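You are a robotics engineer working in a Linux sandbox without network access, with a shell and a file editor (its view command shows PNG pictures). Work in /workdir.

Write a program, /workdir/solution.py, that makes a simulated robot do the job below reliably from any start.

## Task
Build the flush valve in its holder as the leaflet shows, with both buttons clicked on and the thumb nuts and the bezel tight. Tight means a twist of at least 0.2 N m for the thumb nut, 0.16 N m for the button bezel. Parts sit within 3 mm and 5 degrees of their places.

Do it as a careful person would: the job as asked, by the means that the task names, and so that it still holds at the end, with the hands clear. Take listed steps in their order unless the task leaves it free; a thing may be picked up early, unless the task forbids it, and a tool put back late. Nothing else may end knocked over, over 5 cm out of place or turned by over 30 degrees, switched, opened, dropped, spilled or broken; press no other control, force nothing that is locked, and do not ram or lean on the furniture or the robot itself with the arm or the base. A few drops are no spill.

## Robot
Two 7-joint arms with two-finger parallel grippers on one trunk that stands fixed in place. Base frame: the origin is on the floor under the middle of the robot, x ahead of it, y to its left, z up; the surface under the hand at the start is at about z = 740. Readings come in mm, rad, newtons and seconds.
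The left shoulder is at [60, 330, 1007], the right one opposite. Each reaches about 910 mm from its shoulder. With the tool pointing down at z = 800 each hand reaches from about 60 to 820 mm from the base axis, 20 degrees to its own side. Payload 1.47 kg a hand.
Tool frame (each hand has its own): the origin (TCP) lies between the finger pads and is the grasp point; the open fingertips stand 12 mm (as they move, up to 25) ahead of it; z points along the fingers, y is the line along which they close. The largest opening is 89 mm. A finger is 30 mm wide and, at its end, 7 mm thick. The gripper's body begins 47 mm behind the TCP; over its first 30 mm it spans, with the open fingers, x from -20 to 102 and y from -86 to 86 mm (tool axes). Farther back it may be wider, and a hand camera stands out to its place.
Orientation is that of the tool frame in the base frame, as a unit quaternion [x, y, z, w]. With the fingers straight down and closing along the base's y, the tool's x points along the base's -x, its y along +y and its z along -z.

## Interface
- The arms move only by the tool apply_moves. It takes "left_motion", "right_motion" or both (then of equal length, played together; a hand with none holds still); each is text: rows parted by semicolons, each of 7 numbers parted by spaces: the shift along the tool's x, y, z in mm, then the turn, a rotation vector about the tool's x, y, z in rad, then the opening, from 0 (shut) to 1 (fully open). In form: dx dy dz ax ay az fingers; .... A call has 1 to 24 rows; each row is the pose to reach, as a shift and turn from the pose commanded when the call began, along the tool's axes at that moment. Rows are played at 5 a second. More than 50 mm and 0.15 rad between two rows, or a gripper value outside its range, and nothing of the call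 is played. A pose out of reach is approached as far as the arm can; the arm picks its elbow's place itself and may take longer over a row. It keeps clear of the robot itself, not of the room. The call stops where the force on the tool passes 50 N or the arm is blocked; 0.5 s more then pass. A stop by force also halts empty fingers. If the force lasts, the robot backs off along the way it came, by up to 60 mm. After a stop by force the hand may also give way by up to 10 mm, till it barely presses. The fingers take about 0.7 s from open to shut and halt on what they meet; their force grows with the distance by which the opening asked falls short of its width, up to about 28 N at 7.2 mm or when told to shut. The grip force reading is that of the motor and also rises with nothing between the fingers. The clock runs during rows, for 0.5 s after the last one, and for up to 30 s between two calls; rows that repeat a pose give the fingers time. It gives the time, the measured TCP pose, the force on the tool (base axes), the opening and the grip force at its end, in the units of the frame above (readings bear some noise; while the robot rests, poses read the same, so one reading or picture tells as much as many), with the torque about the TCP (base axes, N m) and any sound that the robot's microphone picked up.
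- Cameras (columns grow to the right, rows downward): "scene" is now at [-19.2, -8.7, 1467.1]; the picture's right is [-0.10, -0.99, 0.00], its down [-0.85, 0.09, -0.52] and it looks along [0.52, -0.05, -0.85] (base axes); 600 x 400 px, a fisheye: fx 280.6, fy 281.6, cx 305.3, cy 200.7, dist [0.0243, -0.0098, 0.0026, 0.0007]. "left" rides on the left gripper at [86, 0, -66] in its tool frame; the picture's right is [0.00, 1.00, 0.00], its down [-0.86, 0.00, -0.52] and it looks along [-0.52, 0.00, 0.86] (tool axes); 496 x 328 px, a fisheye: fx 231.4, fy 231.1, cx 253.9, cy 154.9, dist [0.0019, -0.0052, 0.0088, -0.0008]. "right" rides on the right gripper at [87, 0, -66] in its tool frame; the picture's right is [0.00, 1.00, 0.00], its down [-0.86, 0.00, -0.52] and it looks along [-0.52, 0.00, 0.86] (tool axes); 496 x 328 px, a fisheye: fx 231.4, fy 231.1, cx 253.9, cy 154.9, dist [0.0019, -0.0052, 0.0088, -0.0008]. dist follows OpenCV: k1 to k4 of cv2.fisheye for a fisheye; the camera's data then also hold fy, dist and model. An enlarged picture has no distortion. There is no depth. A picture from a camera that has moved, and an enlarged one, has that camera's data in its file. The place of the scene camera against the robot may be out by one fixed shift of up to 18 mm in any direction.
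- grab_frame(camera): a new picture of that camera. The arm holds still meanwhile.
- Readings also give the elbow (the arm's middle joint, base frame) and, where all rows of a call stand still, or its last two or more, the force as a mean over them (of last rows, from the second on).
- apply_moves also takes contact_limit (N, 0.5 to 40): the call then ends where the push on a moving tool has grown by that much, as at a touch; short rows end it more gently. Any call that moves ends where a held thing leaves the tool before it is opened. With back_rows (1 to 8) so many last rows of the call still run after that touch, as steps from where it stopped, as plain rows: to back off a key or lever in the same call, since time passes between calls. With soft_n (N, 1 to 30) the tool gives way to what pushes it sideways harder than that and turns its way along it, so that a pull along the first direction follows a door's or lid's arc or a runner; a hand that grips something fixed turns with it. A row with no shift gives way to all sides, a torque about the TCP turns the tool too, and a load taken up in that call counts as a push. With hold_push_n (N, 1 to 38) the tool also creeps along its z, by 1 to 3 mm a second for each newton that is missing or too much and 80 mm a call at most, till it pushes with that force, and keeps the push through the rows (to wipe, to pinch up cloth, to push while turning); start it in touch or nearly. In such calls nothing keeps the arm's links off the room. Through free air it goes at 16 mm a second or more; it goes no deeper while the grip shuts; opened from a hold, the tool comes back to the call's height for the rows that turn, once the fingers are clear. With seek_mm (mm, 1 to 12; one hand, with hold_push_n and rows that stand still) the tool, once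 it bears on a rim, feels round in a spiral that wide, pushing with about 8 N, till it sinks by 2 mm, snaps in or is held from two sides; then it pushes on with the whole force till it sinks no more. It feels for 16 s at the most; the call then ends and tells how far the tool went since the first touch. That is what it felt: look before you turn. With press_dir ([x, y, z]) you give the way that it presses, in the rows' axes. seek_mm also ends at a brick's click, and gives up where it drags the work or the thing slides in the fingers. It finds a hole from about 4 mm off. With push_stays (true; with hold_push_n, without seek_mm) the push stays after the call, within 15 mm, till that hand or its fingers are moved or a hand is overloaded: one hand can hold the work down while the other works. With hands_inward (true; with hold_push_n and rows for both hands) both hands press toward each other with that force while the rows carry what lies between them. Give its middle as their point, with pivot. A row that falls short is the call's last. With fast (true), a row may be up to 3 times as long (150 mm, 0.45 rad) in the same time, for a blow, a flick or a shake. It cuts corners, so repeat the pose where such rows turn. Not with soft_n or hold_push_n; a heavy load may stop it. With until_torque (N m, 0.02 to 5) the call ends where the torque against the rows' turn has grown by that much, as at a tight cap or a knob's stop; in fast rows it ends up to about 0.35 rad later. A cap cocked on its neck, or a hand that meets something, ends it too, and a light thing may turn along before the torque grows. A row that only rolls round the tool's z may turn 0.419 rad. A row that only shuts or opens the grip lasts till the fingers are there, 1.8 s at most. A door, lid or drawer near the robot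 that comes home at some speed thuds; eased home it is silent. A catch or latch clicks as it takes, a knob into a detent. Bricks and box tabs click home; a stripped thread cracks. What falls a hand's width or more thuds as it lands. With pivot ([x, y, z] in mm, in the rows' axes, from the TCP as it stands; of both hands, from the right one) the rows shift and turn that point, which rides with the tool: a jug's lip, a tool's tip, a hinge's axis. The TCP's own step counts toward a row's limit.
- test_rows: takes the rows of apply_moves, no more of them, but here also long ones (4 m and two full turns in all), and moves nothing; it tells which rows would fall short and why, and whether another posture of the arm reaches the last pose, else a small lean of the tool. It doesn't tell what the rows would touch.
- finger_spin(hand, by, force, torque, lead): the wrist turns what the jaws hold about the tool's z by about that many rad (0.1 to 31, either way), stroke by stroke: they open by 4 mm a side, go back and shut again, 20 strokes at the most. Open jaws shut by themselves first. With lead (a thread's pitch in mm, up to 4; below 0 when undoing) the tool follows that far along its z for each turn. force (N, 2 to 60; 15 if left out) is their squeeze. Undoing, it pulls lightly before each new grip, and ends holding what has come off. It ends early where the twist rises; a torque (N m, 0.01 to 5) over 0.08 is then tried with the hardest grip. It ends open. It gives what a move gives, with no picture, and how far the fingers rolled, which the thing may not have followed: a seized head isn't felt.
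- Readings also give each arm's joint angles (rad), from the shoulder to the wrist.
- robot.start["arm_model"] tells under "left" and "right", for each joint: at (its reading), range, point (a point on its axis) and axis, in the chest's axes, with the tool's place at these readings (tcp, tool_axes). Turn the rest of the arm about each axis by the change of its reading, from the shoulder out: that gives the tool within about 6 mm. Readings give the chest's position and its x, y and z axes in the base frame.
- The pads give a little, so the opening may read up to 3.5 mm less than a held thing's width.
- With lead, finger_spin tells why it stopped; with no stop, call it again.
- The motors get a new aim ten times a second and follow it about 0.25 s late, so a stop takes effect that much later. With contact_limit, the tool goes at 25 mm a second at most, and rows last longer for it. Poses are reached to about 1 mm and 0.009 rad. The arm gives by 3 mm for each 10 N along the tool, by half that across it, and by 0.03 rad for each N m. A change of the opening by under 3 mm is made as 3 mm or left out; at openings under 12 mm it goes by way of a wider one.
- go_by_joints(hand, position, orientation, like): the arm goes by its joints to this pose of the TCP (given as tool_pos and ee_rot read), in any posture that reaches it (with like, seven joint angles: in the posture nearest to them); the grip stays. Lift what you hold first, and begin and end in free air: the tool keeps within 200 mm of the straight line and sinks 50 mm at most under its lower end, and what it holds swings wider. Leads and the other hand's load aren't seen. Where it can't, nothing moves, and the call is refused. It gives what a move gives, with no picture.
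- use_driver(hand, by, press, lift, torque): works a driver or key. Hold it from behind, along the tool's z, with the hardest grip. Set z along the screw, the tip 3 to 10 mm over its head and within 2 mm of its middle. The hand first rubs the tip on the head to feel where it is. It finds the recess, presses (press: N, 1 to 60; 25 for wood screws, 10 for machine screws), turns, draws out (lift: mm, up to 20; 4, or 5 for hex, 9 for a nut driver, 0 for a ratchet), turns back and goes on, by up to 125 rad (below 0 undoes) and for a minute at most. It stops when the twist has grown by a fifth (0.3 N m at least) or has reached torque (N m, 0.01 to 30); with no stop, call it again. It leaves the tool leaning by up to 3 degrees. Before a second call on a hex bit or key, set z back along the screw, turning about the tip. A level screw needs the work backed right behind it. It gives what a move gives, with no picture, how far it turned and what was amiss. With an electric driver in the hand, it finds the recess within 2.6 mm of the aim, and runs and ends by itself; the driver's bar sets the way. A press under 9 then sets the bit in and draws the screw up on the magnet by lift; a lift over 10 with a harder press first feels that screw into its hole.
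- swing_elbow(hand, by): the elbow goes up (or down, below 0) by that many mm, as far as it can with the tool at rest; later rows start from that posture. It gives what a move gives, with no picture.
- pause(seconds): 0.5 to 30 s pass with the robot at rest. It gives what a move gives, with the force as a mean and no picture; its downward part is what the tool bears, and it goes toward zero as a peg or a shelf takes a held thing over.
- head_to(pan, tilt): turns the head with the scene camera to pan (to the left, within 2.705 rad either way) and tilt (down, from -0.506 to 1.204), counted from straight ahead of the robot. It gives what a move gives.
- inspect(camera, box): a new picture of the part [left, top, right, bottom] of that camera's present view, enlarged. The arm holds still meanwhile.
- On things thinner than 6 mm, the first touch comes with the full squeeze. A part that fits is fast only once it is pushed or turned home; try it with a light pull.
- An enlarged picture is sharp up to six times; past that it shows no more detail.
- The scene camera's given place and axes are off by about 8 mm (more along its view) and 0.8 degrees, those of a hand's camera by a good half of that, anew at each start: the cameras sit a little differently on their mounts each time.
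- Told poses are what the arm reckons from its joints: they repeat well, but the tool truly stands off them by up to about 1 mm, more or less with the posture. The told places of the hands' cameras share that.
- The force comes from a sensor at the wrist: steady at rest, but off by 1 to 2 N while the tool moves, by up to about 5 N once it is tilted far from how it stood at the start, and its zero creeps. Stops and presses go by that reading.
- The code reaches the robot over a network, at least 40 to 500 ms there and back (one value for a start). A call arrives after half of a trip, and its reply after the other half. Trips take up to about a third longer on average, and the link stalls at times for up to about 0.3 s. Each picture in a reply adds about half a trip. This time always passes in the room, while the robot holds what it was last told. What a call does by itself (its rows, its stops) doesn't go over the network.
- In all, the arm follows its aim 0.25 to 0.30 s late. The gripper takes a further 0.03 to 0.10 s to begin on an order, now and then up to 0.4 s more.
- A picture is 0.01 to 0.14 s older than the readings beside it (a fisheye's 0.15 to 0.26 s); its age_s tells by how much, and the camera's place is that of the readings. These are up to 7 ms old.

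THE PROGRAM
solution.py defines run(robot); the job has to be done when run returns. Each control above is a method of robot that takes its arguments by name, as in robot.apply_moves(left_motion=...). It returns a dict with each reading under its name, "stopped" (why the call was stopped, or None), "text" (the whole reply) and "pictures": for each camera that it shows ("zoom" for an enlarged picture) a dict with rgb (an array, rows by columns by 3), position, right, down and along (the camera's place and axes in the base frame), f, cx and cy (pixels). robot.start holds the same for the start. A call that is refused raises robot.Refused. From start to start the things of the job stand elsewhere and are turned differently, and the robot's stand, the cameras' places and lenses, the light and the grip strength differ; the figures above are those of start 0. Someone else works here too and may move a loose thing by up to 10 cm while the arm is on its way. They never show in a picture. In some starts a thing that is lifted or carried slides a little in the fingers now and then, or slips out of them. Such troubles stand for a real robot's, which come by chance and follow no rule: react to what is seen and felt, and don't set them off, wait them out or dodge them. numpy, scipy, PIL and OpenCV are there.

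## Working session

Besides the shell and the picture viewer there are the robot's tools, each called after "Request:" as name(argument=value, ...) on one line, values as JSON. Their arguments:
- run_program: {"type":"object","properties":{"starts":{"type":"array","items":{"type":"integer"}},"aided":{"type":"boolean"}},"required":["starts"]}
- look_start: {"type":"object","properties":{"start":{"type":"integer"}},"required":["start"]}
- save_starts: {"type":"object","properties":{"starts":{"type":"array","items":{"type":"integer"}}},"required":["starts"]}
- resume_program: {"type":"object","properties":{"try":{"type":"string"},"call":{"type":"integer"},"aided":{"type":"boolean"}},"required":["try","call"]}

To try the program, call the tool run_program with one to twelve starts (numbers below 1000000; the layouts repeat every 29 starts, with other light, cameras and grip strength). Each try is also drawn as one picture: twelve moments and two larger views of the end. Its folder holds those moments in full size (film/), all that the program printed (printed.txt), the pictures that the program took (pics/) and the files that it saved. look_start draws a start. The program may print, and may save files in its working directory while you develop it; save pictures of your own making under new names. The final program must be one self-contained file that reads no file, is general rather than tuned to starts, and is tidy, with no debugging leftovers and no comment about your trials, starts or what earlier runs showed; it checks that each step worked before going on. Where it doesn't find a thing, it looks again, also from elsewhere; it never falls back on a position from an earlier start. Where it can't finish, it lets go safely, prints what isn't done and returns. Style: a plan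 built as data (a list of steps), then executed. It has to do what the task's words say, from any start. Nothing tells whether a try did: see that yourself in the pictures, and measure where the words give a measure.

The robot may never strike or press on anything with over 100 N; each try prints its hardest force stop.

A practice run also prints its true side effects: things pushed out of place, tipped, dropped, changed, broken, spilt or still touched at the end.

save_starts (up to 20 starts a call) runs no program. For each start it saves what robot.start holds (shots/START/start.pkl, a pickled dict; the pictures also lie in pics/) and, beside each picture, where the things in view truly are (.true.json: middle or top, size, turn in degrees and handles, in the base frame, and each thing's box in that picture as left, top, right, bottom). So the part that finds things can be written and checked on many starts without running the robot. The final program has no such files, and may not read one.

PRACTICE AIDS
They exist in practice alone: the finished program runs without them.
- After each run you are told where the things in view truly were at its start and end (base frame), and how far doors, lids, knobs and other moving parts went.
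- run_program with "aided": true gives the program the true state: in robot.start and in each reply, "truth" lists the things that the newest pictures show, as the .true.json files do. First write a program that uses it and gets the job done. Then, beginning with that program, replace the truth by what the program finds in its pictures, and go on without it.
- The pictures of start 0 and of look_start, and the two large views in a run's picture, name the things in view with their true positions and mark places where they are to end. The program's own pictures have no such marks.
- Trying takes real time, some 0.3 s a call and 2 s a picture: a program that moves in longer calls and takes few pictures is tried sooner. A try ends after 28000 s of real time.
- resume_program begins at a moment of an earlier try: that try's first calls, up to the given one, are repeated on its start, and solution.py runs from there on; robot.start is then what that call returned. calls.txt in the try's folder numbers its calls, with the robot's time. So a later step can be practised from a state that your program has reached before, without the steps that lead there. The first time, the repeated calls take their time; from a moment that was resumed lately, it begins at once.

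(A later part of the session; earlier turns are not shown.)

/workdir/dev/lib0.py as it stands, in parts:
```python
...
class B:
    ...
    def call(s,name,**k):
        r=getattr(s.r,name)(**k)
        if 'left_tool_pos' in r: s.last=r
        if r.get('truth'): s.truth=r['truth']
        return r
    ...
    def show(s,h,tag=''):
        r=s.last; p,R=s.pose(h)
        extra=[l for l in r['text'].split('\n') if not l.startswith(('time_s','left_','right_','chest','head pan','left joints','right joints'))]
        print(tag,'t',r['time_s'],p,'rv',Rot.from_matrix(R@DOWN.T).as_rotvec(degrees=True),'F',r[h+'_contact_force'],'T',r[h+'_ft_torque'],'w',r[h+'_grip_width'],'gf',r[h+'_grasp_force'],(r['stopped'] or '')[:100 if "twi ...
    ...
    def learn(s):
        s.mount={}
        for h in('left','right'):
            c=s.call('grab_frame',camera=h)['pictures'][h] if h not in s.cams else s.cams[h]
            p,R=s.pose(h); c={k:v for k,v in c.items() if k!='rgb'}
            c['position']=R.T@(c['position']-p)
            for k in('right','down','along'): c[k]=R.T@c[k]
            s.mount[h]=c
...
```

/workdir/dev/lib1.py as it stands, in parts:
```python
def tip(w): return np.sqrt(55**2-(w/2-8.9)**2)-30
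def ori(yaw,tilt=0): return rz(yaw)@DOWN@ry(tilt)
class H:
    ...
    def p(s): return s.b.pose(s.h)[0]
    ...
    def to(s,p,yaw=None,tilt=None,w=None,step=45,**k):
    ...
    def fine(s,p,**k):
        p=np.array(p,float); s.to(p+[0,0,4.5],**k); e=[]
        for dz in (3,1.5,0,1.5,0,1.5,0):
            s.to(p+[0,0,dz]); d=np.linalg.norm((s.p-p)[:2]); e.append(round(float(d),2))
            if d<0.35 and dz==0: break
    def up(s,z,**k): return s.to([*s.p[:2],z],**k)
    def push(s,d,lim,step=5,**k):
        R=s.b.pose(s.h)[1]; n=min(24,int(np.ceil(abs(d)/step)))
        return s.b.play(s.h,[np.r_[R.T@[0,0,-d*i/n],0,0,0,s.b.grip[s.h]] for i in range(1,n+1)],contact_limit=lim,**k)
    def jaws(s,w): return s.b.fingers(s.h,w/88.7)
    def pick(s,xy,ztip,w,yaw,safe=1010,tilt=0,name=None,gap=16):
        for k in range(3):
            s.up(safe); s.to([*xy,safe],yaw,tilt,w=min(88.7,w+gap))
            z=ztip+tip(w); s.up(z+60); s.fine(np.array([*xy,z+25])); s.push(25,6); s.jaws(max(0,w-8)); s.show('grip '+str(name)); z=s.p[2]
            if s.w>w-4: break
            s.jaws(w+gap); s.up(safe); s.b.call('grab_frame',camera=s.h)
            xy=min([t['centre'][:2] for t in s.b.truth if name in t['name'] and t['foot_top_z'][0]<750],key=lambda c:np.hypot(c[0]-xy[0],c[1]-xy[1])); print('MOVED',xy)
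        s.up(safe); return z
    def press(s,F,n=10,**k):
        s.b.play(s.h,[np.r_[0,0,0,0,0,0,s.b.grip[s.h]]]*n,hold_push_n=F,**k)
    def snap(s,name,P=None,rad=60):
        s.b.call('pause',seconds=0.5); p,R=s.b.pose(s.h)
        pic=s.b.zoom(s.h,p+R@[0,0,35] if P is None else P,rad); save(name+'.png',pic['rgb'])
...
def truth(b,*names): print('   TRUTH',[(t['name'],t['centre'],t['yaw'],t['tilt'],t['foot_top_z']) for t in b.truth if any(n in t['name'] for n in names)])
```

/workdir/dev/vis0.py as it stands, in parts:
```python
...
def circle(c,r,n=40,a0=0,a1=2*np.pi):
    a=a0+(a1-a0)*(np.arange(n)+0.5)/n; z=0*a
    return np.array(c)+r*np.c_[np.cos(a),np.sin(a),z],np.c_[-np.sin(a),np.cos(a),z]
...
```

```bash
cd /workdir; cat dev/e11.py; cat dev/vis0.py; cat dev/tile.py
```

```text
def run(robot):
    t0=time.time()
    b=B(robot); b.learn(); L,Rr=H(b,'left'),H(b,'right'); Rr.show('start')
    Rr.to([594.8,61.7,930],-135,w=38); Rr.push(17,3); Rr.show('at nut')
    r=b.call('finger_spin',hand='right',by=12,lead=1.25,torque=0.3); Rr.show('spin'); print(r['stopped'],time.time()-t0)
    Rr.jaws(0); Rr.show('regrip')
    for i in range(6):
        b.play('right',[np.r_[0,0,0,0,0,0.04,0]]); Rr.show('twist')
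        if abs(b.last['right_ft_torque'][2])>0.3: break
    Rr.jaws(38); Rr.up(990)
    a=np.radians(127); c=np.array([497,-333])-9.5*np.array([np.cos(a),np.sin(a)])
    z=Rr.pick(c,752,42,-233,safe=990,name='large flush'); off=z-740
    AX=[594.8,-0.2]
    Rr.to([*AX,990],-90); Rr.fine(np.array([*AX,929+off])); Rr.snap('lb_above',rad=40); Rr.push(23,3,step=1); Rr.show('in'); print('   bottom z',Rr.p[2]-off)
    for F in (4,8,12,16,20):
        Rr.press(F,soft_n=2); Rr.show(F); print('   bottom z',Rr.p[2]-off)
    Rr.jaws(52); Rr.up(990); Rr.snap('lb_done',[595,0,915],50); truth(b,'button')
    print(time.time()-t0)
import numpy as np, cv2
from scipy.spatial.transform import Rotation as Rot
from scipy.optimize import least_squares
np.set_printoptions(precision=2, suppress=True, linewidth=160)
def unit(v): return v/np.linalg.norm(v,axis=-1,keepdims=True)
def rotv(v): return Rot.from_rotvec(v).as_matrix()
class View:
    def __init__(s,pic):
        s.rgb=pic['rgb']; s.img=cv2.GaussianBlur(pic['rgb'].astype(np.float32),(0,0),0.8)
        s.told=(np.array(pic['position'],float),Rot.from_matrix(np.c_[pic['right'],pic['down'],pic['along']]).as_matrix())
        s.f=pic['f']; s.c=np.array([pic['cx'],pic['cy']]); s.fix(np.zeros(6))
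    def fix(s,e):
        s.eye=s.told[0]+s.told[1]@e[:3]; s.axes=s.told[1]@rotv(e[3:6]/200)
    def project(s,P):
        Q=(P-s.eye)@s.axes
        return s.c+s.f*Q[...,:2]/Q[...,2:]
    def edges(s,P,T,reach):
        uv=s.project(P); t=unit(s.project(P+0.05*T)-uv); n=t[:,::-1]*[1,-1]
        o=np.arange(-reach-1,reach+1.01,0.5)
        prof=0
        for k in(-1,0,1):
            q=(uv[:,None]+o[None,:,None]*n[:,None]+k*t[:,None]).astype(np.float32)
            prof=prof+cv2.remap(s.img,q[...,0],q[...,1],cv2.INTER_CUBIC,borderMode=cv2.BORDER_REPLICATE)/3
        g=np.linalg.norm(prof[:,2:]-prof[:,:-2],axis=-1); o=o[1:-1]
        peak=np.zeros(g.shape,bool); peak[:,1:-1]=(g[:,1:-1]>=g[:,:-2])&(g[:,1:-1]>g[:,2:])
        i=np.argmax(g*peak*np.exp(-0.5*(o/reach)**2),1).clip(1,len(o)-2); r=np.arange(len(i))
        a,b,c=g[r,i-1],g[r,i],g[r,i+1]
        d=o[i]+0.5*np.clip(0.5*(a-c)/np.minimum(a-2*b+c,-1e-6),-1,1)
        ok=peak[r,i]&(b>2)&(uv>3).all(1)&(uv<np.array(s.img.shape[1::-1])-4).all(1)
        return uv+d[:,None]*n,n,ok*np.minimum(b/6,1)
def circle(c,r,n=40,a0=0,a1=2*np.pi):
    a=a0+(a1-a0)*(np.arange(n)+0.5)/n; z=0*a
    return np.array(c)+r*np.c_[np.cos(a),np.sin(a),z],np.c_[-np.sin(a),np.cos(a),z]
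def line(a,b,n=20):
    a,b=np.array(a,float),np.array(b,float); k=((np.arange(n)+0.5)/n)[:,None]
    return a+k*(b-a),np.tile(unit(b-a),(n,1))
def join(*c): return np.vstack([x[0] for x in c]),np.vstack([x[1] for x in c])
def sides(c,r,z0,z1,eye,n=12):
    d=eye[:2]-np.array(c[:2]); a=np.arctan2(d[1],d[0]); b=np.arccos(min(r/np.linalg.norm(d),1))
    return join(*[line([c[0]+r*np.cos(k),c[1]+r*np.sin(k),z0],[c[0]+r*np.cos(k),c[1]+r*np.sin(k),z1],n) for k in(a+b,a-b)])
def arc(c,r,eye,near,n=24,span=80):
    d=eye[:2]-np.array(c[:2]); a=np.arctan2(d[1],d[0])+(0 if near else np.pi)
    return circle(c,r,n,a-np.radians(span),a+np.radians(span))
def draw(view,P,scale=2,extra=None):
    im=cv2.resize(view.rgb,None,fx=scale,fy=scale,interpolation=cv2.INTER_CUBIC)
    for pts,col in ((view.project(P),(255,0,0)),(extra,(255,255,0))):
        if pts is None: continue
        for u,v in pts:
            u,v=int(round((u+.5)*scale-.5)),int(round((v+.5)*scale-.5))
            if 0<=u<im.shape[1]-1 and 0<=v<im.shape[0]-1: im[v:v+2,u:u+2]=col
    return im
def save(name,img): cv2.imwrite(name,img[...,::-1])
import sys,cv2,numpy as np
out,cols,size=sys.argv[1],int(sys.argv[2]),int(sys.argv[3]); fs=sys.argv[4:]
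rot=False
if fs[0]=='-r': rot=True; fs=fs[1:]
ims=[]
for f in fs:
    im=cv2.imread(f)
    if rot: im=im[::-1,::-1]
    s=size/max(im.shape[:2]); im=cv2.resize(im,None,fx=s,fy=s,interpolation=cv2.INTER_AREA if s<1 else cv2.INTER_CUBIC)
    ims.append(im)
H=max(i.shape[0] for i in ims)
o=[]
for f,im in zip(fs,ims):
    c=np.zeros((H,size,3),np.uint8); c[:im.shape[0],:im.shape[1]]=im[:H,:size]
    p=f.split('/'); lab=(p[1][4:] +' ' if len(p)>2 and p[0]=='runs' else '')+p[-1][:-4]
    cv2.putText(c,lab,(3,12),0,0.4,(0,255,255),1); o.append(c)
while len(o)%cols: o.append(np.zeros_like(o[0]))
cv2.imwrite(out,np.vstack([np.hstack(o[i:i+cols]) for i in range(0,len(o),cols)]))
```

Request:
resume_program(try="016_start0", call=347, aided=true)

```text
start 0: the program ran to its end; ended at 895 s after 43 calls; force stops 0; side effects: none; picture: runs/017_start0/film.png
truly, at the start (base frame, mm): valve seal middle [436.0, 218.0, 748.0], turned 138.0 degrees; overflow tube middle [662.0, 234.0, 789.0], turned -7.0 degrees; large float middle [573.0, 275.0, 753.0], turned 86.0 degrees; float collar middle [553.0, 161.0, 747.0], turned 123.0 degrees; small float middle [724.0, 34.0, 751.0], turned 97.0 degrees; float collar middle [578.0, 352.0, 747.0], turned 17.0 degrees; column spacer middle [683.0, 101.0, 790.0], turned -64.0 degrees; push rod middle [565.0, -266.0, 763.0], turned -90.0 degrees; column spacer middle [683.0, -153.0, 790.0], turned 174.0 degrees; push rod middle [565.0, -314.0, 763.0], turned -90.0 degrees; valve bridge middle [496.0, -42.0, 755.0], turned -99.0 degrees; thumb nut middle [631.0, -218.0, 747.0], turned -66.0 degrees; thumb nut middle [734.0, -110.0, 747.0], turned -101.0 degrees; small flush button middle [513.0, -218.0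, 749.0], turned -94.0 degrees; large flush button middle [497.0, -333.0, 752.0], turned 127.0 degrees; button bezel middle [704.0, -393.0, 756.0], turned 129.0 degrees
truly, at the end (base frame, mm): overflow tube middle [595.0, 0.0, 835.0], turned -54.0 degrees; large float middle [595.0, 0.0, 805.0], turned 133.0 degrees; float collar middle [595.0, 1.0, 825.0], turned 168.0 degrees; small float middle [724.0, 34.0, 751.0], turned 97.0 degrees; float collar middle [578.0, 352.0, 747.0], turned 17.0 degrees; column spacer middle [595.0, 62.0, 826.0], turned -110.0 degrees; push rod middle [595.0, 12.0, 907.0], turned -90.0 degrees; column spacer middle [594.0, -71.0, 826.0], turned 128.0 degrees; valve bridge middle [595.0, -5.0, 891.0], turned -90.0 degrees; thumb nut middle [594.0, -72.0, 892.0], turned -120.0 degrees; thumb nut middle [595.0, 62.0, 892.0], turned 123.0 degrees; small flush button middle [513.0, -218.0, 749.0], turned -94.0 degrees; large flush button middle [595.0, -9.0, 920.0], turned -90.0 degrees; button bezel middle [704.0, -393.0, 756.0], turned 129.0 degrees; valve base middle [595.0, -5.0, 822.0], turned -90.0 degrees; valve leaflet middle [925.0, 162.0, 873.0], turned -100.0 degrees
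start t 796.4 [593.5 -13.  979.5] rv [ -0.38   0.38 -90.16] F [0.4, 0.0, 0.1] T [-0.01, 0.06, -0.01] w 19.6 gf 0.1  ['2.98 times; it has an f, cx and cy of its own']
at nut t 801.0 [594.8  61.3 912.7] rv [  -0.15   -0.   -134.72] F [0.6, -0.4, -0.2] T [0.06, 0.07, -0.01] w 37.6 gf 0.1  []
spin t 828.6 [595.3  61.6 912.6] rv [ 0.   -0.75 81.24] F [0.1, -0.1, 0.2] T [0.01, 0.0, 0.0] w 39.2 gf 0.0 the twist at the wrist rose to the torque asked for ['fingers rolled: 5.603', 'strokes: 4']
the twist at the wrist rose to the torque asked for 87.13189387321472
regrip t 829.8 [595.3  61.6 912.6] rv [ 0.   -0.75 81.24] F [0.5, 0.1, 0.1] T [-0.01, -0.07, -0.01] w 25.2 gf 27.7  []
twist t 830.7 [596.   61.4 912.4] rv [ 0.   -0.75 79.77] F [1.0, -0.3, 0.1] T [0.02, 0.0, 0.3] w 25.2 gf 27.9  []
twist t 831.7 [596.1  61.5 912.4] rv [ 0.12 -0.74 77.41] F [0.5, -0.4, 0.4] T [0.05, 0.0, 0.34] w 25.2 gf 27.6  []
grip large flush t 853.6 [ 502.6 -340.6  776.2] rv [  0.43   0.   127.18] F [0.3, -0.1, 0.2] T [0.02, 0.03, 0.01] w 41.9 gf 27.2  []
in t 875.4 [594.5   0.  944.3] rv [ -0.13   0.51 -89.84] F [0.1, -0.1, 0.9] T [-0.01, 0.02, 0.0] w 41.9 gf 27.2 stopped in row 23  []
   bottom z 908.0999999999999
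4 t 878.2 [594.9   0.5 944.2] rv [  0.     0.38 -89.84] F [-0.3, -0.7, 4.4] T [-0.07, 0.05, -0.01] w 41.9 gf 27.5  []
   bottom z 908.0
8 t 881.0 [595.    0.6 943.9] rv [  0.25   0.25 -89.84] F [-0.5, -1.2, 7.9] T [-0.13, 0.06, -0.01] w 41.9 gf 27.8  []
   bottom z 907.6999999999999
12 t 883.8 [594.9   0.7 943.6] rv [  0.64   0.13 -89.84] F [0.0, -0.5, 12.2] T [-0.13, 0.07, -0.01] w 41.9 gf 27.5  []
   bottom z 907.4
16 t 886.5 [594.9   1.4 942.7] rv [  0.76   0.25 -89.84] F [-0.3, -0.1, 15.7] T [-0.09, 0.16, -0.05] w 41.9 gf 27.9  []
   bottom z 906.5
20 t 889.3 [594.8   1.4 942.6] rv [  1.15   0.25 -89.84] F [-0.6, -0.8, 20.7] T [-0.08, 0.18, -0.03] w 41.9 gf 27.6  []
   bottom z 906.4
   TRUTH [('small flush button', [513.0, -218.0, 749.0], -94.0, 90, [740.0, 757.0]), ('large flush button', [595.0, -9.0, 920.0], -90.0, 0, [908.0, 932.0]), ('button bezel', [704.0, -393.0, 756.0], 129.0, 0, [740.0, 773.0])]
217.40655708312988
```

```bash
cd /workdir; ls runs/017_start0 runs/017_start0/pics | head -40; tail -45 runs/017_start0/calls.txt | cut -c1-220; python3 dev/tile.py /tmp/t.png 2 400 runs/017_start0/lb_above.png runs/017_start0/lb_done.png
```

```text
runs/017_start0:
calls.txt
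film
film.png
lb_above.png
lb_done.png
pics
printed.txt
solution.py

runs/017_start0/pics:
400_zoom.json
400_zoom.png
401_left.json
401_left.png
402_right.json
402_right.png
435_zoom.json
435_zoom.png
446_zoom.json
446_zoom.png
346 796.1 s pause
347 796.4 s inspect
348 796.8 s grab_frame
349 797.1 s grab_frame
350 799.5 s apply_moves
351 801.0 s apply_moves
352 828.6 s finger_spin
353 829.8 s apply_moves
354 830.7 s apply_moves
355 831.7 s apply_moves
356 832.9 s apply_moves
357 837.9 s apply_moves
358 838.8 s apply_moves
359 842.4 s apply_moves
360 844.0 s apply_moves
361 844.9 s apply_moves
362 845.9 s apply_moves
363 846.9 s apply_moves
364 847.9 s apply_moves
365 848.8 s apply_moves
366 849.9 s apply_moves
367 851.7 s apply_moves
368 853.6 s apply_moves
369 855.3 s apply_moves
370 860.1 s apply_moves
371 861.2 s apply_moves
372 862.2 s apply_moves
373 863.2 s apply_moves
374 864.1 s apply_moves
375 865.1 s apply_moves
376 866.2 s apply_moves
377 867.1 s apply_moves
378 868.1 s apply_moves
379 869.4 s pause
380 869.6 s inspect
381 875.4 s apply_moves
382 878.2 s apply_moves
383 881.0 s apply_moves
384 883.8 s apply_moves
385 886.5 s apply_moves
386 889.3 s apply_moves
387 891.5 s apply_moves
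388 892.8 s apply_moves
389 894.1 s pause
390 894.3 s inspect
```

View /tmp/t.png

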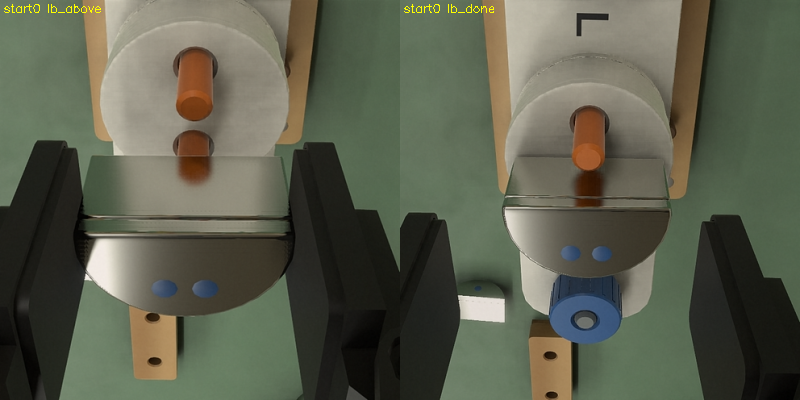

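```bash
cd /workdir; cat > dev/e12.py <<'EOF'
def run(robot):
    t0=time.time()
    b=B(robot); b.learn(); L,Rr=H(b,'left'),H(b,'right'); Rr.show('start')
    Rr.to([594.8,-12,975],-90,w=0); Rr.jaws(0); Rr.push(25,3,step=2); Rr.show('touch'); print('tip z',Rr.p[2]-tip(0))
    for F in (5,10,15,20,25,30,34,38):
        Rr.press(F,n=6,soft_n=3); Rr.show(F); print('   tip z',Rr.p[2]-tip(0))
    print(b.last['text'])
    Rr.up(990); Rr.jaws(60); Rr.snap('lb_done',[595,0,915],50); truth(b,'button','rod','bridge')
    L.show('left')
    Rr.to([594,-150,990],-180,30); Rr.snap('side',[595,0,910],45); truth(b,'button','rod','bridge')
    print(time.time()-t0)
EOF
cat dev/lib0.py dev/lib1.py dev/e12.py > solution.py; python3 -c "
import json
d=json.load(open('shots/0/pics/'+[f for f in __import__('os').listdir('shots/0/pics') if 'scene.true' in f][0]))
print(json.dumps(d)[:2500])"
```

```text
{"time_s": 0.0, "things": [{"name": "valve seal", "centre": [436.0, 218.0, 748.0], "size": [57.0, 57.0, 16.0], "yaw": 138.0, "tilt": 0, "foot_top_z": [740.0, 756.0], "handles": [[436.0, 218.0, 750.0]], "box": [207, 197, 225, 213]}, {"name": "overflow tube", "centre": [662.0, 234.0, 789.0], "size": [52.0, 52.0, 98.0], "yaw": -7.0, "tilt": 0, "foot_top_z": [740.0, 838.0], "box": [205, 130, 224, 157]}, {"name": "large float", "centre": [573.0, 275.0, 753.0], "size": [54.0, 54.0, 26.0], "yaw": 86.0, "tilt": 0, "foot_top_z": [740.0, 766.0], "box": [193, 161, 210, 179]}, {"name": "float collar", "centre": [553.0, 161.0, 747.0], "size": [38.0, 38.0, 15.0], "yaw": 123.0, "tilt": 0, "foot_top_z": [740.0, 755.0], "box": [228, 167, 240, 178]}, {"name": "small float", "centre": [724.0, 34.0, 751.0], "size": [46.0, 46.0, 22.0], "yaw": 97.0, "tilt": 0, "foot_top_z": [740.0, 762.0], "box": [263, 125, 276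, 138]}, {"name": "float collar", "centre": [578.0, 352.0, 747.0], "size": [38.0, 38.0, 15.0], "yaw": 17.0, "tilt": 0, "foot_top_z": [740.0, 755.0], "box": [176, 167, 188, 178]}, {"name": "column spacer", "centre": [683.0, 101.0, 790.0], "size": [26.0, 26.0, 100.0], "yaw": -64.0, "tilt": 0, "foot_top_z": [740.0, 840.0], "box": [243, 120, 256, 146]}, {"name": "push rod", "centre": [565.0, -266.0, 763.0], "size": [8.0, 8.0, 38.0], "yaw": -90.0, "tilt": 0, "foot_top_z": [744.0, 782.0]}, {"name": "column spacer", "centre": [683.0, -153.0, 790.0], "size": [26.0, 26.0, 100.0], "yaw": 174.0, "tilt": 0, "foot_top_z": [740.0, 840.0], "box": [318, 115, 325, 140]}, {"name": "push rod", "centre": [565.0, -314.0, 763.0], "size": [8.0, 8.0, 38.0], "yaw": -90.0, "tilt": 0, "foot_top_z": [744.0, 782.0]}, {"name": "valve bridge", "centre": [496.0, -42.0, 755.0], "size": [164.0, 50.0, 31.0], "yaw": -99.0, "tilt": 0, "foot_top_z": [740.0, 771.0], "box": [270, 170, 322, 189]}, {"name": "thumb nut", "centre": [631.0, -218.0, 747.0], "size": [26.0, 26.0, 15.0], "yaw": -66.0, "tilt": 0, "foot_top_z": [740.0, 755.0], "box": [338, 142, 345, 149]}, {"name": "thumb nut", "centre": [734.0, -110.0, 747.0], "size": [26.0, 26.0, 15.0], "yaw": -101.0, "tilt": 0, "foot_top_z": [740.0, 755.0]}, {"name": "small flush button", "centre": [513.0, -218.0, 749.0], "size": [17.0, 41.0, 24.0], "yaw": -94.0, "tilt": 90, "foot_top_z": [740.0, 757.0], "box": [344, 165, 353, 175]}, {"name": "large flush button", "centre": [497.0, -333.0, 752.0], "size": [23.0, 42.0, 24.0], "yaw": 127.0, "tilt": 0, "foot_top_z": [740.
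```

Request:
resume_program(try="017_start0", call=390, aided=true)

```text
start 0: the program ran to its end; ended at 926 s after 20 calls; force stops 0; side effects: none; picture: runs/018_start0/film.png
truly, at the start (base frame, mm): valve seal middle [436.0, 218.0, 748.0], turned 138.0 degrees; overflow tube middle [662.0, 234.0, 789.0], turned -7.0 degrees; large float middle [573.0, 275.0, 753.0], turned 86.0 degrees; float collar middle [553.0, 161.0, 747.0], turned 123.0 degrees; small float middle [724.0, 34.0, 751.0], turned 97.0 degrees; float collar middle [578.0, 352.0, 747.0], turned 17.0 degrees; column spacer middle [683.0, 101.0, 790.0], turned -64.0 degrees; push rod middle [565.0, -266.0, 763.0], turned -90.0 degrees; column spacer middle [683.0, -153.0, 790.0], turned 174.0 degrees; push rod middle [565.0, -314.0, 763.0], turned -90.0 degrees; valve bridge middle [496.0, -42.0, 755.0], turned -99.0 degrees; thumb nut middle [631.0, -218.0, 747.0], turned -66.0 degrees; thumb nut middle [734.0, -110.0, 747.0], turned -101.0 degrees; small flush button middle [513.0, -218.0, 749.0], turned -94.0 degrees; large flush button middle [497.0, -333.0, 752.0], turned 127.0 degrees; button bezel middle [704.0, -393.0, 756.0], turned 129.0 degrees
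truly, at the end (base frame, mm): overflow tube middle [596.0, -1.0, 835.0], turned -54.0 degrees; large float middle [596.0, -1.0, 805.0], turned 133.0 degrees; float collar middle [596.0, -1.0, 825.0], turned 168.0 degrees; small float middle [724.0, 34.0, 751.0], turned 97.0 degrees; float collar middle [578.0, 352.0, 747.0], turned 17.0 degrees; column spacer middle [595.0, 61.0, 826.0], turned -110.0 degrees; push rod middle [595.0, 11.0, 907.0], turned -93.0 degrees; column spacer middle [595.0, -73.0, 826.0], turned 128.0 degrees; valve bridge middle [596.0, -6.0, 891.0], turned -90.0 degrees; thumb nut middle [595.0, -73.0, 892.0], turned -120.0 degrees; thumb nut middle [596.0, 61.0, 892.0], turned 123.0 degrees; small flush button middle [513.0, -218.0, 749.0], turned -94.0 degrees; large flush button middle [595.0, -10.0, 919.0], turned -89.0 degrees; button bezel middle [704.0, -393.0, 756.0], turned 129.0 degrees; valve base middle [595.0, -6.0, 822.0], turned -90.0 degrees
7
20 t 908.6 [594.8 -11.5 956.5] rv [  0.64  -0.76 -90.  ] F [-2.7, -1.8, 19.5] T [-0.01, 0.15, 0.0] w 0.0 gf 21.7  []
   tip z 932.2248675727087
25 t 910.6 [594.6 -11.5 956.4] rv [  0.89  -0.89 -90.  ] F [-2.7, -2.3, 25.3] T [-0.06, 0.15, -0.01] w 0.0 gf 22.2  []
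   tip z 932.1248675727087
30 t 912.6 [594.3 -11.6 956.3] rv [  1.4   -1.02 -89.99] F [-2.2, -1.6, 29.9] T [-0.07, 0.13, -0.01] w 0.0 gf 22.4  []
   tip z 932.0248675727087
34 t 914.5 [594.2 -11.9 955.4] rv [  1.53  -1.15 -89.99] F [-3.2, -1.6, 33.2] T [-0.09, 0.16, -0.02] w 0.0 gf 22.0  ['heard: snap']
   tip z 931.1248675727087
38 t 916.5 [593.9 -11.8 955.3] rv [  1.78  -1.65 -89.99] F [-1.2, -0.4, 37.8] T [0.0, 0.12, -0.01] w 0.0 gf 21.7  []
   tip z 931.0248675727087
time_s: 916.5
left_tool_pos: [328.5, 397.4, 1101.2]
left_ee_rot: [0.709, -0.705, -0.001, 0.001]
left_contact_force: [-0.3, -0.6, 0.5]
left_mean force: [-0.22, -0.66, 0.5]
left_ft_torque: [0.04, -0.03, -0.01]
left_grip_width: 37.6
left_grasp_force: 0.1
left_joint angles: [0.499, -0.782, -0.45, 2.22, -0.312, 1.651, -1.421]
left_elbow: [-81.1, 432.8, 1248.0]
right_tool_pos: [593.9, -11.8, 955.3]
right_ee_rot: [0.707, 0.707, 0.014, 0.013]
right_contact_force: [-1.2, -0.4, 37.8]
right_mean force: [-2.48, -1.41, 36.53]
right_ft_torque: [0.0, 0.12, -0.01]
right_grip_width: 0.0
right_grasp_force: 21.7
right_joint angles: [0.398, 0.517, 0.197, 1.391, -0.124, 1.211, -0.962]
right_elbow: [230.9, -246.9, 1236.0]
right joints allow a turn about the tool's z of: [4.363, -2.269]
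chest position: [-0.8, -0.1, 1007.0]
chest axes: [[1.0, 0.0, 0.0008], [0.0, 1.0, 0.0], [-0.0008, 0.0, 1.0]]
head pan, tilt: [0.0, 0.848]
   TRUTH [('push rod', [595.0, 11.0, 907.0], -93.0, 0, [888.0, 926.0]), ('valve bridge', [596.0, -6.0, 891.0], -90.0, 0, [876.0, 907.0]), ('small flush button', [513.0, -218.0, 749.0], -94.0, 90, [740.0, 757.0]), ('large flush button', [595.0, -10.0, 919.0], -89.0, 0, [907.0, 931.0]), ('button bezel', [704.0, -393.0, 756.0], 129.0, 0, [740.0, 773.0])]
left t 920.1 [ 329.4  397.6 1101.1] rv [ 0.13  0.13 90.32] F [-0.4, -0.7, 0.3] T [0.05, -0.05, -0.01] w 37.6 gf 0.1  []
   TRUTH [('push rod', [595.0, 11.0, 907.0], -93.0, 0, [888.0, 926.0]), ('valve bridge', [596.0, -6.0, 891.0], -90.0, 0, [876.0, 907.0]), ('small flush button', [513.0, -218.0, 749.0], -94.0, 90, [740.0, 757.0]), ('large flush button', [595.0, -10.0, 919.0], -89.0, 0, [907.0, 931.0]), ('button bezel', [704.0, -393.0, 756.0], 129.0, 0, [740.0, 773.0])]
122.02676510810852
```

```bash
cd /workdir; tail -3 runs/018_start0/calls.txt; cat > dev/e13.py <<'EOF'
def run(robot):
    t0=time.time()
    b=B(robot); b.learn(); L,Rr=H(b,'left'),H(b,'right'); Rr.show('start')
    Rr.to([513,-218,990],-184,0,w=40); Rr.up(850); Rr.snap('sb_top',[513,-218,750],35)
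    z=Rr.pick([513,-218],743,24,-184,safe=830,name='small flush')
    S=np.array([500,-180.])
    Rr.to([*S,830],-90); Rr.fine(np.array([*S,z+8])); Rr.push(9,3,step=2); Rr.show('put'); Rr.jaws(40); Rr.up(850)
    T=62; R=ori(-180,T); w=41
    corner=np.array([-15,0,tip(w)])
    goal=np.array([S[0]-5,S[1],740])-R@corner
    Rr.to(goal+[-30,0,70],-180,T,w=52); Rr.snap('sb_before',[*S,748],40); truth(b,'small flush')
    Rr.to(goal+[0,0,30]); Rr.fine(goal+[0,0,6]); Rr.push(9,2,step=1); Rr.show('table'); print(Rr.p-goal)
    Rr.jaws(30); Rr.show('grip'); Rr.snap('sb_grip',rad=40);  truth(b,'small flush')
    Rr.up(Rr.p[2]+40); Rr.show('lift'); Rr.snap('sb_lift',rad=40); truth(b,'small flush')
    R2=ori(-180,T-90); goal2=np.array([S[0]-5,S[1],740+17])-R2@corner
    Rr.to(goal2+[0,0,40],-180,T-90); Rr.show('turned'); Rr.snap('sb_turned',rad=40); truth(b,'small flush')
    Rr.to(goal2+[0,0,8]); Rr.push(11,2,step=1); Rr.show('down'); print(Rr.p-goal2); Rr.snap('sb_down',rad=40); truth(b,'small flush')
    Rr.jaws(54); Rr.up(860); Rr.to([*S,860],-180,0); Rr.snap('sb_end',[*S,750],40); truth(b,'small flush')
    print(time.time()-t0)
EOF
cat dev/lib0.py dev/lib1.py dev/e13.py > solution.py
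```

```text
408 924.1 s apply_moves
409 925.3 s pause
410 925.6 s inspect
```

Request:
resume_program(try="018_start0", call=410, aided=true)

```text
start 0: the program ran to its end; ended at 1002 s after 61 calls; force stops 0; side effects: none; picture: runs/019_start0/film.png
truly, at the start (base frame, mm): valve seal middle [436.0, 218.0, 748.0], turned 138.0 degrees; overflow tube middle [662.0, 234.0, 789.0], turned -7.0 degrees; large float middle [573.0, 275.0, 753.0], turned 86.0 degrees; float collar middle [553.0, 161.0, 747.0], turned 123.0 degrees; small float middle [724.0, 34.0, 751.0], turned 97.0 degrees; float collar middle [578.0, 352.0, 747.0], turned 17.0 degrees; column spacer middle [683.0, 101.0, 790.0], turned -64.0 degrees; push rod middle [565.0, -266.0, 763.0], turned -90.0 degrees; column spacer middle [683.0, -153.0, 790.0], turned 174.0 degrees; push rod middle [565.0, -314.0, 763.0], turned -90.0 degrees; valve bridge middle [496.0, -42.0, 755.0], turned -99.0 degrees; thumb nut middle [631.0, -218.0, 747.0], turned -66.0 degrees; thumb nut middle [734.0, -110.0, 747.0], turned -101.0 degrees; small flush button middle [513.0, -218.0, 749.0], turned -94.0 degrees; large flush button middle [497.0, -333.0, 752.0], turned 127.0 degrees; button bezel middle [704.0, -393.0, 756.0], turned 129.0 degrees
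truly, at the end (base frame, mm): valve seal middle [596.0, -1.0, 790.0], turned -176.0 degrees; overflow tube middle [596.0, -1.0, 835.0], turned -54.0 degrees; large float middle [596.0, -1.0, 805.0], turned 133.0 degrees; float collar middle [596.0, -1.0, 825.0], turned 168.0 degrees; small float middle [724.0, 34.0, 751.0], turned 97.0 degrees; float collar middle [578.0, 352.0, 747.0], turned 17.0 degrees; column spacer middle [595.0, 61.0, 826.0], turned -110.0 degrees; column spacer middle [595.0, -73.0, 826.0], turned 128.0 degrees; valve bridge middle [596.0, -6.0, 891.0], turned -90.0 degrees; thumb nut middle [595.0, -73.0, 892.0], turned -120.0 degrees; thumb nut middle [596.0, 61.0, 892.0], turned 123.0 degrees; small flush button middle [504.0, -180.0, 752.0], turned -6.0 degrees; large flush button middle [595.0, -10.0, 919.0], turned -89.0 degrees; button bezel middle [704.0, -393.0, 756.0], turned 129.0 degrees; valve base middle [595.0, -6.0, 822.0], turned -90.0 degrees
start t 925.6 [ 593.8 -150.1  989.9] rv [-46.22   0.   173.73] F [0.0, -1.1, -0.3] T [0.13, -0.05, 0.08] w 59.6 gf 0.1  ['2.97 times; it has an f, cx and cy of its own']
grip small flush t 945.8 [ 512.8 -217.8  767.9] rv [  0.53  -0.35 176.1 ] F [0.4, -0.1, -0.1] T [0.02, 0.04, -0.01] w 23.9 gf 27.0  []
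put t 958.7 [ 500.4 -179.8  767.8] rv [ -0.25   0.38 -90.32] F [0.4, -0.2, 0.2] T [0.02, 0.06, -0.01] w 23.9 gf 27.5 stopped in row 5 ( []
   TRUTH [('small flush button', [500.0, -180.0, 749.0], -90.0, 90, [738.0, 759.0])]
table t 980.3 [ 481.3 -179.8  762.6] rv [  92.5    -0.   -154.41] F [0.1, -1.9, -0.8] T [0.13, -0.18, 0.22] w 52.4 gf 0.1 stopped in row 9 ( []
[ 0.24  0.2  -1.8 ]
grip t 981.5 [ 481.2 -179.2  763.2] rv [  92.66    0.18 -154.19] F [0.0, -1.0, 1.2] T [0.14, -0.21, 0.27] w 41.2 gf 26.7  []
   TRUTH [('small flush button', [500.0, -180.0, 749.0], -90.0, 90, [738.0, 759.0])]
lift t 984.2 [ 480.9 -179.9  803.1] rv [-92.54   0.36 153.99] F [0.3, -2.3, -1.3] T [0.13, -0.19, 0.28] w 41.2 gf 27.1  []
   TRUTH [('small flush button', [500.0, -180.0, 788.0], -92.0, 90, [778.0, 799.0])]
turned t 989.2 [ 519.7 -179.9  810.5] rv [ -43.88   -0.   -174.45] F [0.8, 1.0, -0.6] T [-0.13, 0.11, 0.05] w 41.2 gf 27.1  []
   TRUTH [('small flush button', [504.0, -180.0, 795.0], -5.0, 1, [783.0, 807.0])]
down t 994.8 [ 519.4 -180.4  768.3] rv [ -43.71    0.18 -174.49] F [1.1, 0.9, -0.4] T [-0.12, 0.16, 0.05] w 41.2 gf 27.5  []
[-0.   -0.4  -2.64]
   TRUTH [('small flush button', [504.0, -180.0, 752.0], -6.0, 1, [740.0, 765.0])]
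   TRUTH [('small flush button', [504.0, -180.0, 752.0], -6.0, 0, [740.0, 764.0])]
77.00879526138306
```

```bash
cd /workdir; d=runs/019_start0; python3 dev/tile.py /tmp/t.png 4 260 $d/sb_top.png $d/sb_before.png $d/sb_grip.png $d/sb_lift.png $d/sb_turned.png $d/sb_down.png $d/sb_end.png; tail -2 $d/calls.txt
```

```text
470 1001.8 s pause
471 1002.0 s inspect
```

View /tmp/t.png

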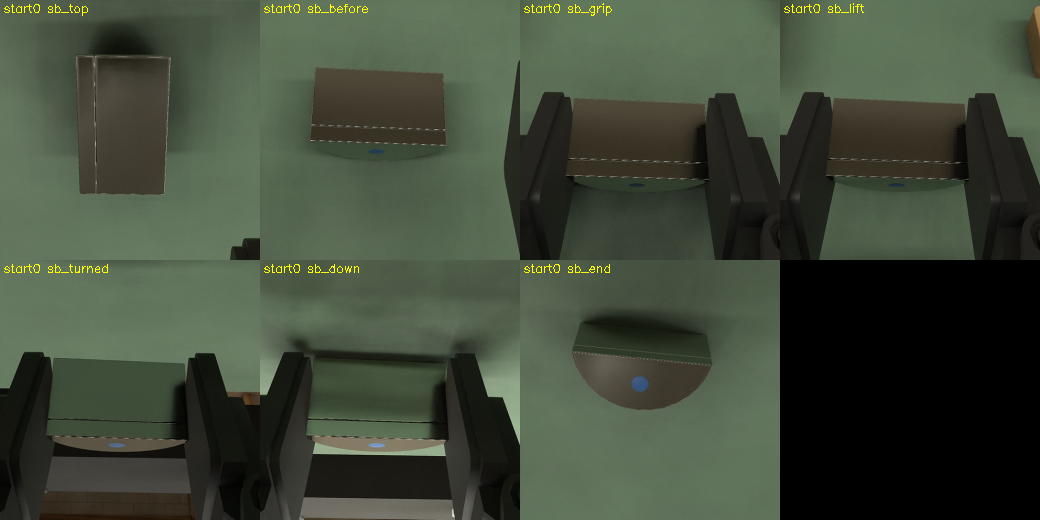

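```bash
cd /workdir; cat > dev/e14.py <<'EOF'
def run(robot):
    t0=time.time()
    b=B(robot); b.learn(); L,Rr=H(b,'left'),H(b,'right'); Rr.show('start')
    a=np.radians(174); u=np.array([np.cos(a),np.sin(a)]); c=np.array([504,-180])-12.5*u+6*u
    z=Rr.pick(c,757,41,-186,safe=990,name='small flush'); off=z-740
    AX=np.array([595.4,-0.8])
    Rr.to([*(AX+[0,6]),990],-270); Rr.fine(np.array([*(AX+[0,6]),934+off])); Rr.snap('sb_above',rad=40); Rr.push(17,3,step=1); Rr.show('in'); print('   bottom z',Rr.p[2]-off)
    Rr.jaws(54); Rr.up(990); Rr.snap('sb_done',[595,0,925],45); truth(b,'button')
    Rr.to([*(AX+[0,12]),975],w=0); Rr.jaws(0); Rr.push(25,3,step=2); Rr.show('touch'); print('tip z',Rr.p[2]-tip(0))
    Rr.press(38,n=12); Rr.show(38); print('   tip z',Rr.p[2]-tip(0))
    Rr.up(990); Rr.jaws(70); Rr.snap('sb_pressed',[595,0,925],45); truth(b,'button')
    z=Rr.pick([704,-393],757,56.6,-135,safe=1000,name='bezel'); off=z-740
    Rr.to([*AX,1000],-135); Rr.fine(np.array([*AX,934+off])); Rr.snap('bz_above',rad=45); truth(b,'button','bridge')
    Rr.push(23,3,step=1); Rr.show('in'); print('   bottom z',Rr.p[2]-off)
    Rr.push(15,3,step=1); Rr.show('in'); print('   bottom z',Rr.p[2]-off)
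    Rr.snap('bz_on',rad=45); truth(b,'button')
    for k in range(3):
        r=b.call('finger_spin',hand='right',by=6.28,lead=2,torque=0.25); Rr.show('spin'); print(r['stopped'],time.time()-t0)
        Rr.snap('bz_spin%d'%k,rad=45); truth(b,'button')
        if r['stopped']: break
    print(time.time()-t0)
EOF
cat dev/lib0.py dev/lib1.py dev/e14.py > solution.py
```

```text
(no output)
```

Request:
resume_program(try="019_start0", call=471, aided=true)

```text
start 0: the program ran to its end; ended at 1191 s after 72 calls; force stops 0; side effects: none; picture: runs/020_start0/film.png
truly, at the start (base frame, mm): valve seal middle [436.0, 218.0, 748.0], turned 138.0 degrees; overflow tube middle [662.0, 234.0, 789.0], turned -7.0 degrees; large float middle [573.0, 275.0, 753.0], turned 86.0 degrees; float collar middle [553.0, 161.0, 747.0], turned 123.0 degrees; small float middle [724.0, 34.0, 751.0], turned 97.0 degrees; float collar middle [578.0, 352.0, 747.0], turned 17.0 degrees; column spacer middle [683.0, 101.0, 790.0], turned -64.0 degrees; push rod middle [565.0, -266.0, 763.0], turned -90.0 degrees; column spacer middle [683.0, -153.0, 790.0], turned 174.0 degrees; push rod middle [565.0, -314.0, 763.0], turned -90.0 degrees; valve bridge middle [496.0, -42.0, 755.0], turned -99.0 degrees; thumb nut middle [631.0, -218.0, 747.0], turned -66.0 degrees; thumb nut middle [734.0, -110.0, 747.0], turned -101.0 degrees; small flush button middle [513.0, -218.0, 749.0], turned -94.0 degrees; large flush button middle [497.0, -333.0, 752.0], turned 127.0 degrees; button bezel middle [704.0, -393.0, 756.0], turned 129.0 degrees
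truly, at the end (base frame, mm): valve seal middle [595.0, -1.0, 790.0], turned -175.0 degrees; overflow tube middle [596.0, -1.0, 835.0], turned -53.0 degrees; large float middle [596.0, -1.0, 805.0], turned 134.0 degrees; float collar middle [597.0, -1.0, 825.0], turned 169.0 degrees; small float middle [724.0, 34.0, 751.0], turned 97.0 degrees; float collar middle [578.0, 352.0, 747.0], turned 17.0 degrees; column spacer middle [594.0, 61.0, 826.0], turned -108.0 degrees; column spacer middle [596.0, -73.0, 826.0], turned 129.0 degrees; valve bridge middle [595.0, -6.0, 891.0], turned -89.0 degrees; thumb nut middle [596.0, -73.0, 892.0], turned -119.0 degrees; thumb nut middle [594.0, 61.0, 892.0], turned 125.0 degrees; small flush button middle [595.0, 12.0, 919.0], turned -88.0 degrees; large flush button middle [595.0, -10.0, 919.0], turned -88.0 degrees; button bezel middle [595.0, -1.0, 912.0], turned 131.0 degrees; valve base middle [595.0, -6.0, 822.0], turned -89.0 degrees; valve leaflet middle [925.0, 162.0, 873.0], turned -100.0 degrees
 TRUTH [('small flush button', [595.0, 12.0, 919.0], -89.0, 0, [907.0, 931.0]), ('large flush button', [595.0, -10.0, 919.0], -90.0, 0, [907.0, 931.0]), ('button bezel', [704.0, -393.0, 756.0], 129.0, 0, [740.0, 773.0])]
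grip bezel t 1069.1 [ 704.5 -393.2  779.3] rv [  -0.     -0.15 -135.48] F [0.7, -0.3, -0.2] T [0.03, 0.06, 0.0] w 56.9 gf 27.2  []
   TRUTH [('valve bridge', [595.0, -6.0, 891.0], -90.0, 0, [876.0, 907.0]), ('small flush button', [595.0, 12.0, 919.0], -89.0, 0, [907.0, 931.0]), ('large flush button', [595.0, -10.0, 919.0], -90.0, 0, [907.0, 931.0]), ('button bezel', [596.0, -2.0, 950.0], 129.0, 0, [934.0, 967.0])]
in t 1086.6 [595.2  -1.7 950.6] rv [   0.29    0.44 -134.72] F [0.4, -0.2, -0.6] T [0.05, 0.05, -0.01] w 56.9 gf 27.1  []
   bottom z 911.3000000000001
in t 1089.9 [595.1  -0.4 940.4] rv [   0.29    0.15 -134.72] F [0.0, 1.5, -0.6] T [0.03, -0.05, 0.01] w 56.9 gf 27.1 stopped in row 13  []
   bottom z 901.1
   TRUTH [('small flush button', [596.0, 11.0, 919.0], -89.0, 0, [907.0, 931.0]), ('large flush button', [596.0, -10.0, 919.0], -90.0, 0, [907.0, 931.0]), ('button bezel', [596.0, -1.0, 918.0], 129.0, 0, [901.0, 935.0])]
spin t 1120.9 [595.6  -1.5 938.8] rv [   0.29    0.29 -135.08] F [0.6, -0.3, -0.3] T [0.04, 0.06, -0.01] w 70.4 gf 0.0  ['fingers rolled: 6.283', 'strokes: 4']
None 232.91941833496094
   TRUTH [('small flush button', [596.0, 12.0, 919.0], -89.0, 0, [907.0, 931.0]), ('large flush button', [595.0, -10.0, 919.0], -90.0, 0, [907.0, 931.0]), ('button bezel', [595.0, -1.0, 916.0], 129.0, 0, [899.0, 932.0])]
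spin t 1151.4 [595.3  -1.  938.5] rv [  -0.      0.15 -134.82] F [0.5, -0.4, -0.2] T [0.05, 0.05, -0.01] w 70.7 gf 0.1  ['fingers rolled: 6.283', 'strokes: 4']
None 336.05054688453674
   TRUTH [('small flush button', [595.0, 12.0, 919.0], -90.0, 0, [907.0, 931.0]), ('large flush button', [595.0, -10.0, 919.0], -90.0, 0, [907.0, 931.0]), ('button bezel', [595.0, -1.0, 914.0], 129.0, 0, [897.0, 930.0])]
spin t 1189.5 [595.3  -0.8 938.3] rv [   0.29   -0.   -130.87] F [0.5, -0.6, -0.5] T [0.08, 0.04, -0.01] w 70.4 gf 0.1 the twist at the wrist rose to the torque asked for ['fingers rolled: 6.126', 'strokes: 5']
the twist at the wrist rose to the torque asked for 472.4337651729584
   TRUTH [('small flush button', [595.0, 12.0, 919.0], -88.0, 0, [907.0, 931.0]), ('large flush button', [595.0, -10.0, 919.0], -88.0, 0, [907.0, 931.0]), ('button bezel', [595.0, -1.0, 912.0], 131.0, 0, [895.0, 928.0])]
474.41338658332825
```

```bash
cd /workdir; d=runs/020_start0; head -14 $d/printed.txt | cut -c1-260; python3 dev/tile.py /tmp/t.png 4 260 $d/sb_above.png $d/sb_done.png $d/sb_pressed.png $d/bz_above.png $d/bz_on.png $d/bz_spin0.png $d/bz_spin2.png; tail -2 $d/calls.txt
```

```text
start t 1002.0 [ 500.8 -180.6  860.1] rv [  -0.36   -0.18 -179.88] F [0.6, -0.3, -0.3] T [0.05, 0.06, -0.01] w 54.0 gf 0.1  ['5.07 times; it has an f, cx and cy of its own']
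grip small flush t 1018.3 [ 511.  -180.4  780.5] rv [ -0.7   -0.17 174.15] F [0.4, -0.2, 0.2] T [0.03, 0.03, -0.01] w 41.2 gf 27.7  []
in t 1036.9 [595.5   5.2 956.8] rv [ 0.51  0.   89.92] F [0.4, -0.3, -0.1] T [0.03, 0.02, -0.01] w 41.2 gf 27.2  []
   bottom z 916.3
   TRUTH [('small flush button', [595.0, 12.0, 920.0], -89.0, 0, [908.0, 932.0]), ('large flush button', [595.0, -10.0, 919.0], -89.0, 0, [907.0, 931.0]), ('button bezel', [704.0, -393.0, 756.0], 129.0, 0, [740.0, 773.0])]
touch t 1046.5 [595.9  11.5 955.9] rv [ 0.25  0.   90.  ] F [0.2, -0.1, 0.0] T [0.01, 0.02, -0.01] w 0.0 gf 21.9 stopped in row 12  []
tip z 931.6248675727087
38 t 1049.7 [596.5  12.  954.7] rv [-0.51 -0.76 89.84] F [-5.3, -7.3, 37.5] T [-0.51, 0.2, 0.01] w 0.0 gf 21.7  ['heard: snap']
   tip z 930.4248675727088
   TRUTH [('small flush button', [595.0, 12.0, 919.0], -89.0, 0, [907.0, 931.0]), ('large flush button', [595.0, -10.0, 919.0], -90.0, 0, [907.0, 931.0]), ('button bezel', [704.0, -393.0, 756.0], 129.0, 0, [740.0, 773.0])]
grip bezel t 1069.1 [ 704.5 -393.2  779.3] rv [  -0.     -0.15 -135.48] F [0.7, -0.3, -0.2] T [0.03, 0.06, 0.0] w 56.9 gf 27.2  []
   TRUTH [('valve bridge', [595.0, -6.0, 891.0], -90.0, 0, [876.0, 907.0]), ('small flush button', [595.0, 12.0, 919.0], -89.0, 0, [907.0, 931.0]), ('large flush button', [595.0, -10.0, 919.0], -90.0, 0, [907.0, 931.0]), ('button bezel', [596.0, -2.0, 950.0], 
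in t 1086.6 [595.2  -1.7 950.6] rv [   0.29    0.44 -134.72] F [0.4, -0.2, -0.6] T [0.05, 0.05, -0.01] w 56.9 gf 27.1  []
   bottom z 911.3000000000001
542 1190.7 s pause
543 1191.0 s inspect
```

View /tmp/t.png

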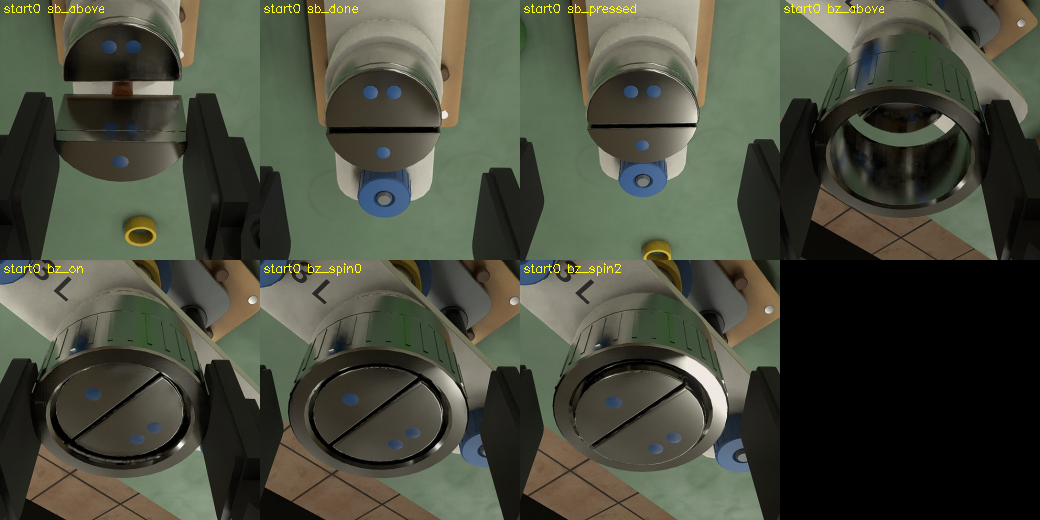

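```bash
cd /workdir; cat > dev/layouts.py <<'EOF'
import json,glob,numpy as np,cv2
def things(n):
    T={}
    for f in sorted(glob.glob(f'shots/{n}/pics/*.true.json')):
        for t in json.load(open(f))['things']:
            T[(t['name'],tuple(t['centre']))]=t
    return list(T.values())
if __name__=='__main__':
    ims=[]
    col={'seal':(0,0,255),'tube':(255,255,255),'large float':(255,100,0),'small float':(0,255,0),'collar':(0,255,255),'spacer':(0,0,0),'rod':(0,128,255),'bridge':(255,255,255),'nut':(255,0,0),'button':(200,0,200),'base':(100,100,100),'leaflet':(255,255,0)}
    for n in range(20):
        im=np.full((190,330,3),90,np.uint8); T=things(n)
        P=lambda x,y:(int(165-y/4.2),int(190-(x-260)/4.2))
        for t in T:
            c=[v for k,v in col.items() if k in t['name']]; c=c[0] if c else (180,180,180)
            a=np.radians(t['yaw']); R=np.array([[np.cos(a),-np.sin(a)],[np.sin(a),np.cos(a)]])
            sx,sy=t['size'][:2]
            if abs(sx-sy)<1: cv2.circle(im,P(*t['centre'][:2]),int(sx/8.4),c,-1)
            else: cv2.fillPoly(im,[np.array([P(*(t['centre'][:2]+R@[i*sx/2,j*sy/2])) for i,j in((1,1),(1,-1),(-1,-1),(-1,1))])],c)
        for s in(1,-1): cv2.circle(im,P(60,330*s),int(715/4.2),(140,140,140),1)
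        cv2.putText(im,str(n),(3,12),0,0.45,(0,255,255),1); im[0]=0; im[:,0]=0; ims.append(im)
        print(n,len(T),[(t['name'][6:],t['centre'][:2],t['yaw'],t['size']) for t in T if 'leaflet' in t['name']],[t['centre'][:2] for t in T if 'base' in t['name']])
    cv2.imwrite('/tmp/t.png',np.vstack([np.hstack(ims[i:i+4]) for i in range(0,20,4)]))
EOF
python3 dev/layouts.py
```

```text
0 16 [] []
1 16 [] []
2 16 [] []
3 16 [] []
4 16 [] []
5 16 [] []
6 16 [] []
7 15 [] [[645.0, 45.0]]
8 16 [] []
9 15 [] [[695.0, 145.0]]
10 16 [] []
11 16 [] []
12 16 [] []
13 16 [] []
14 16 [] []
15 16 [] [[545.0, 45.0]]
16 16 [] []
17 16 [] []
18 16 [] []
19 16 [] [[595.0, -55.0]]
```

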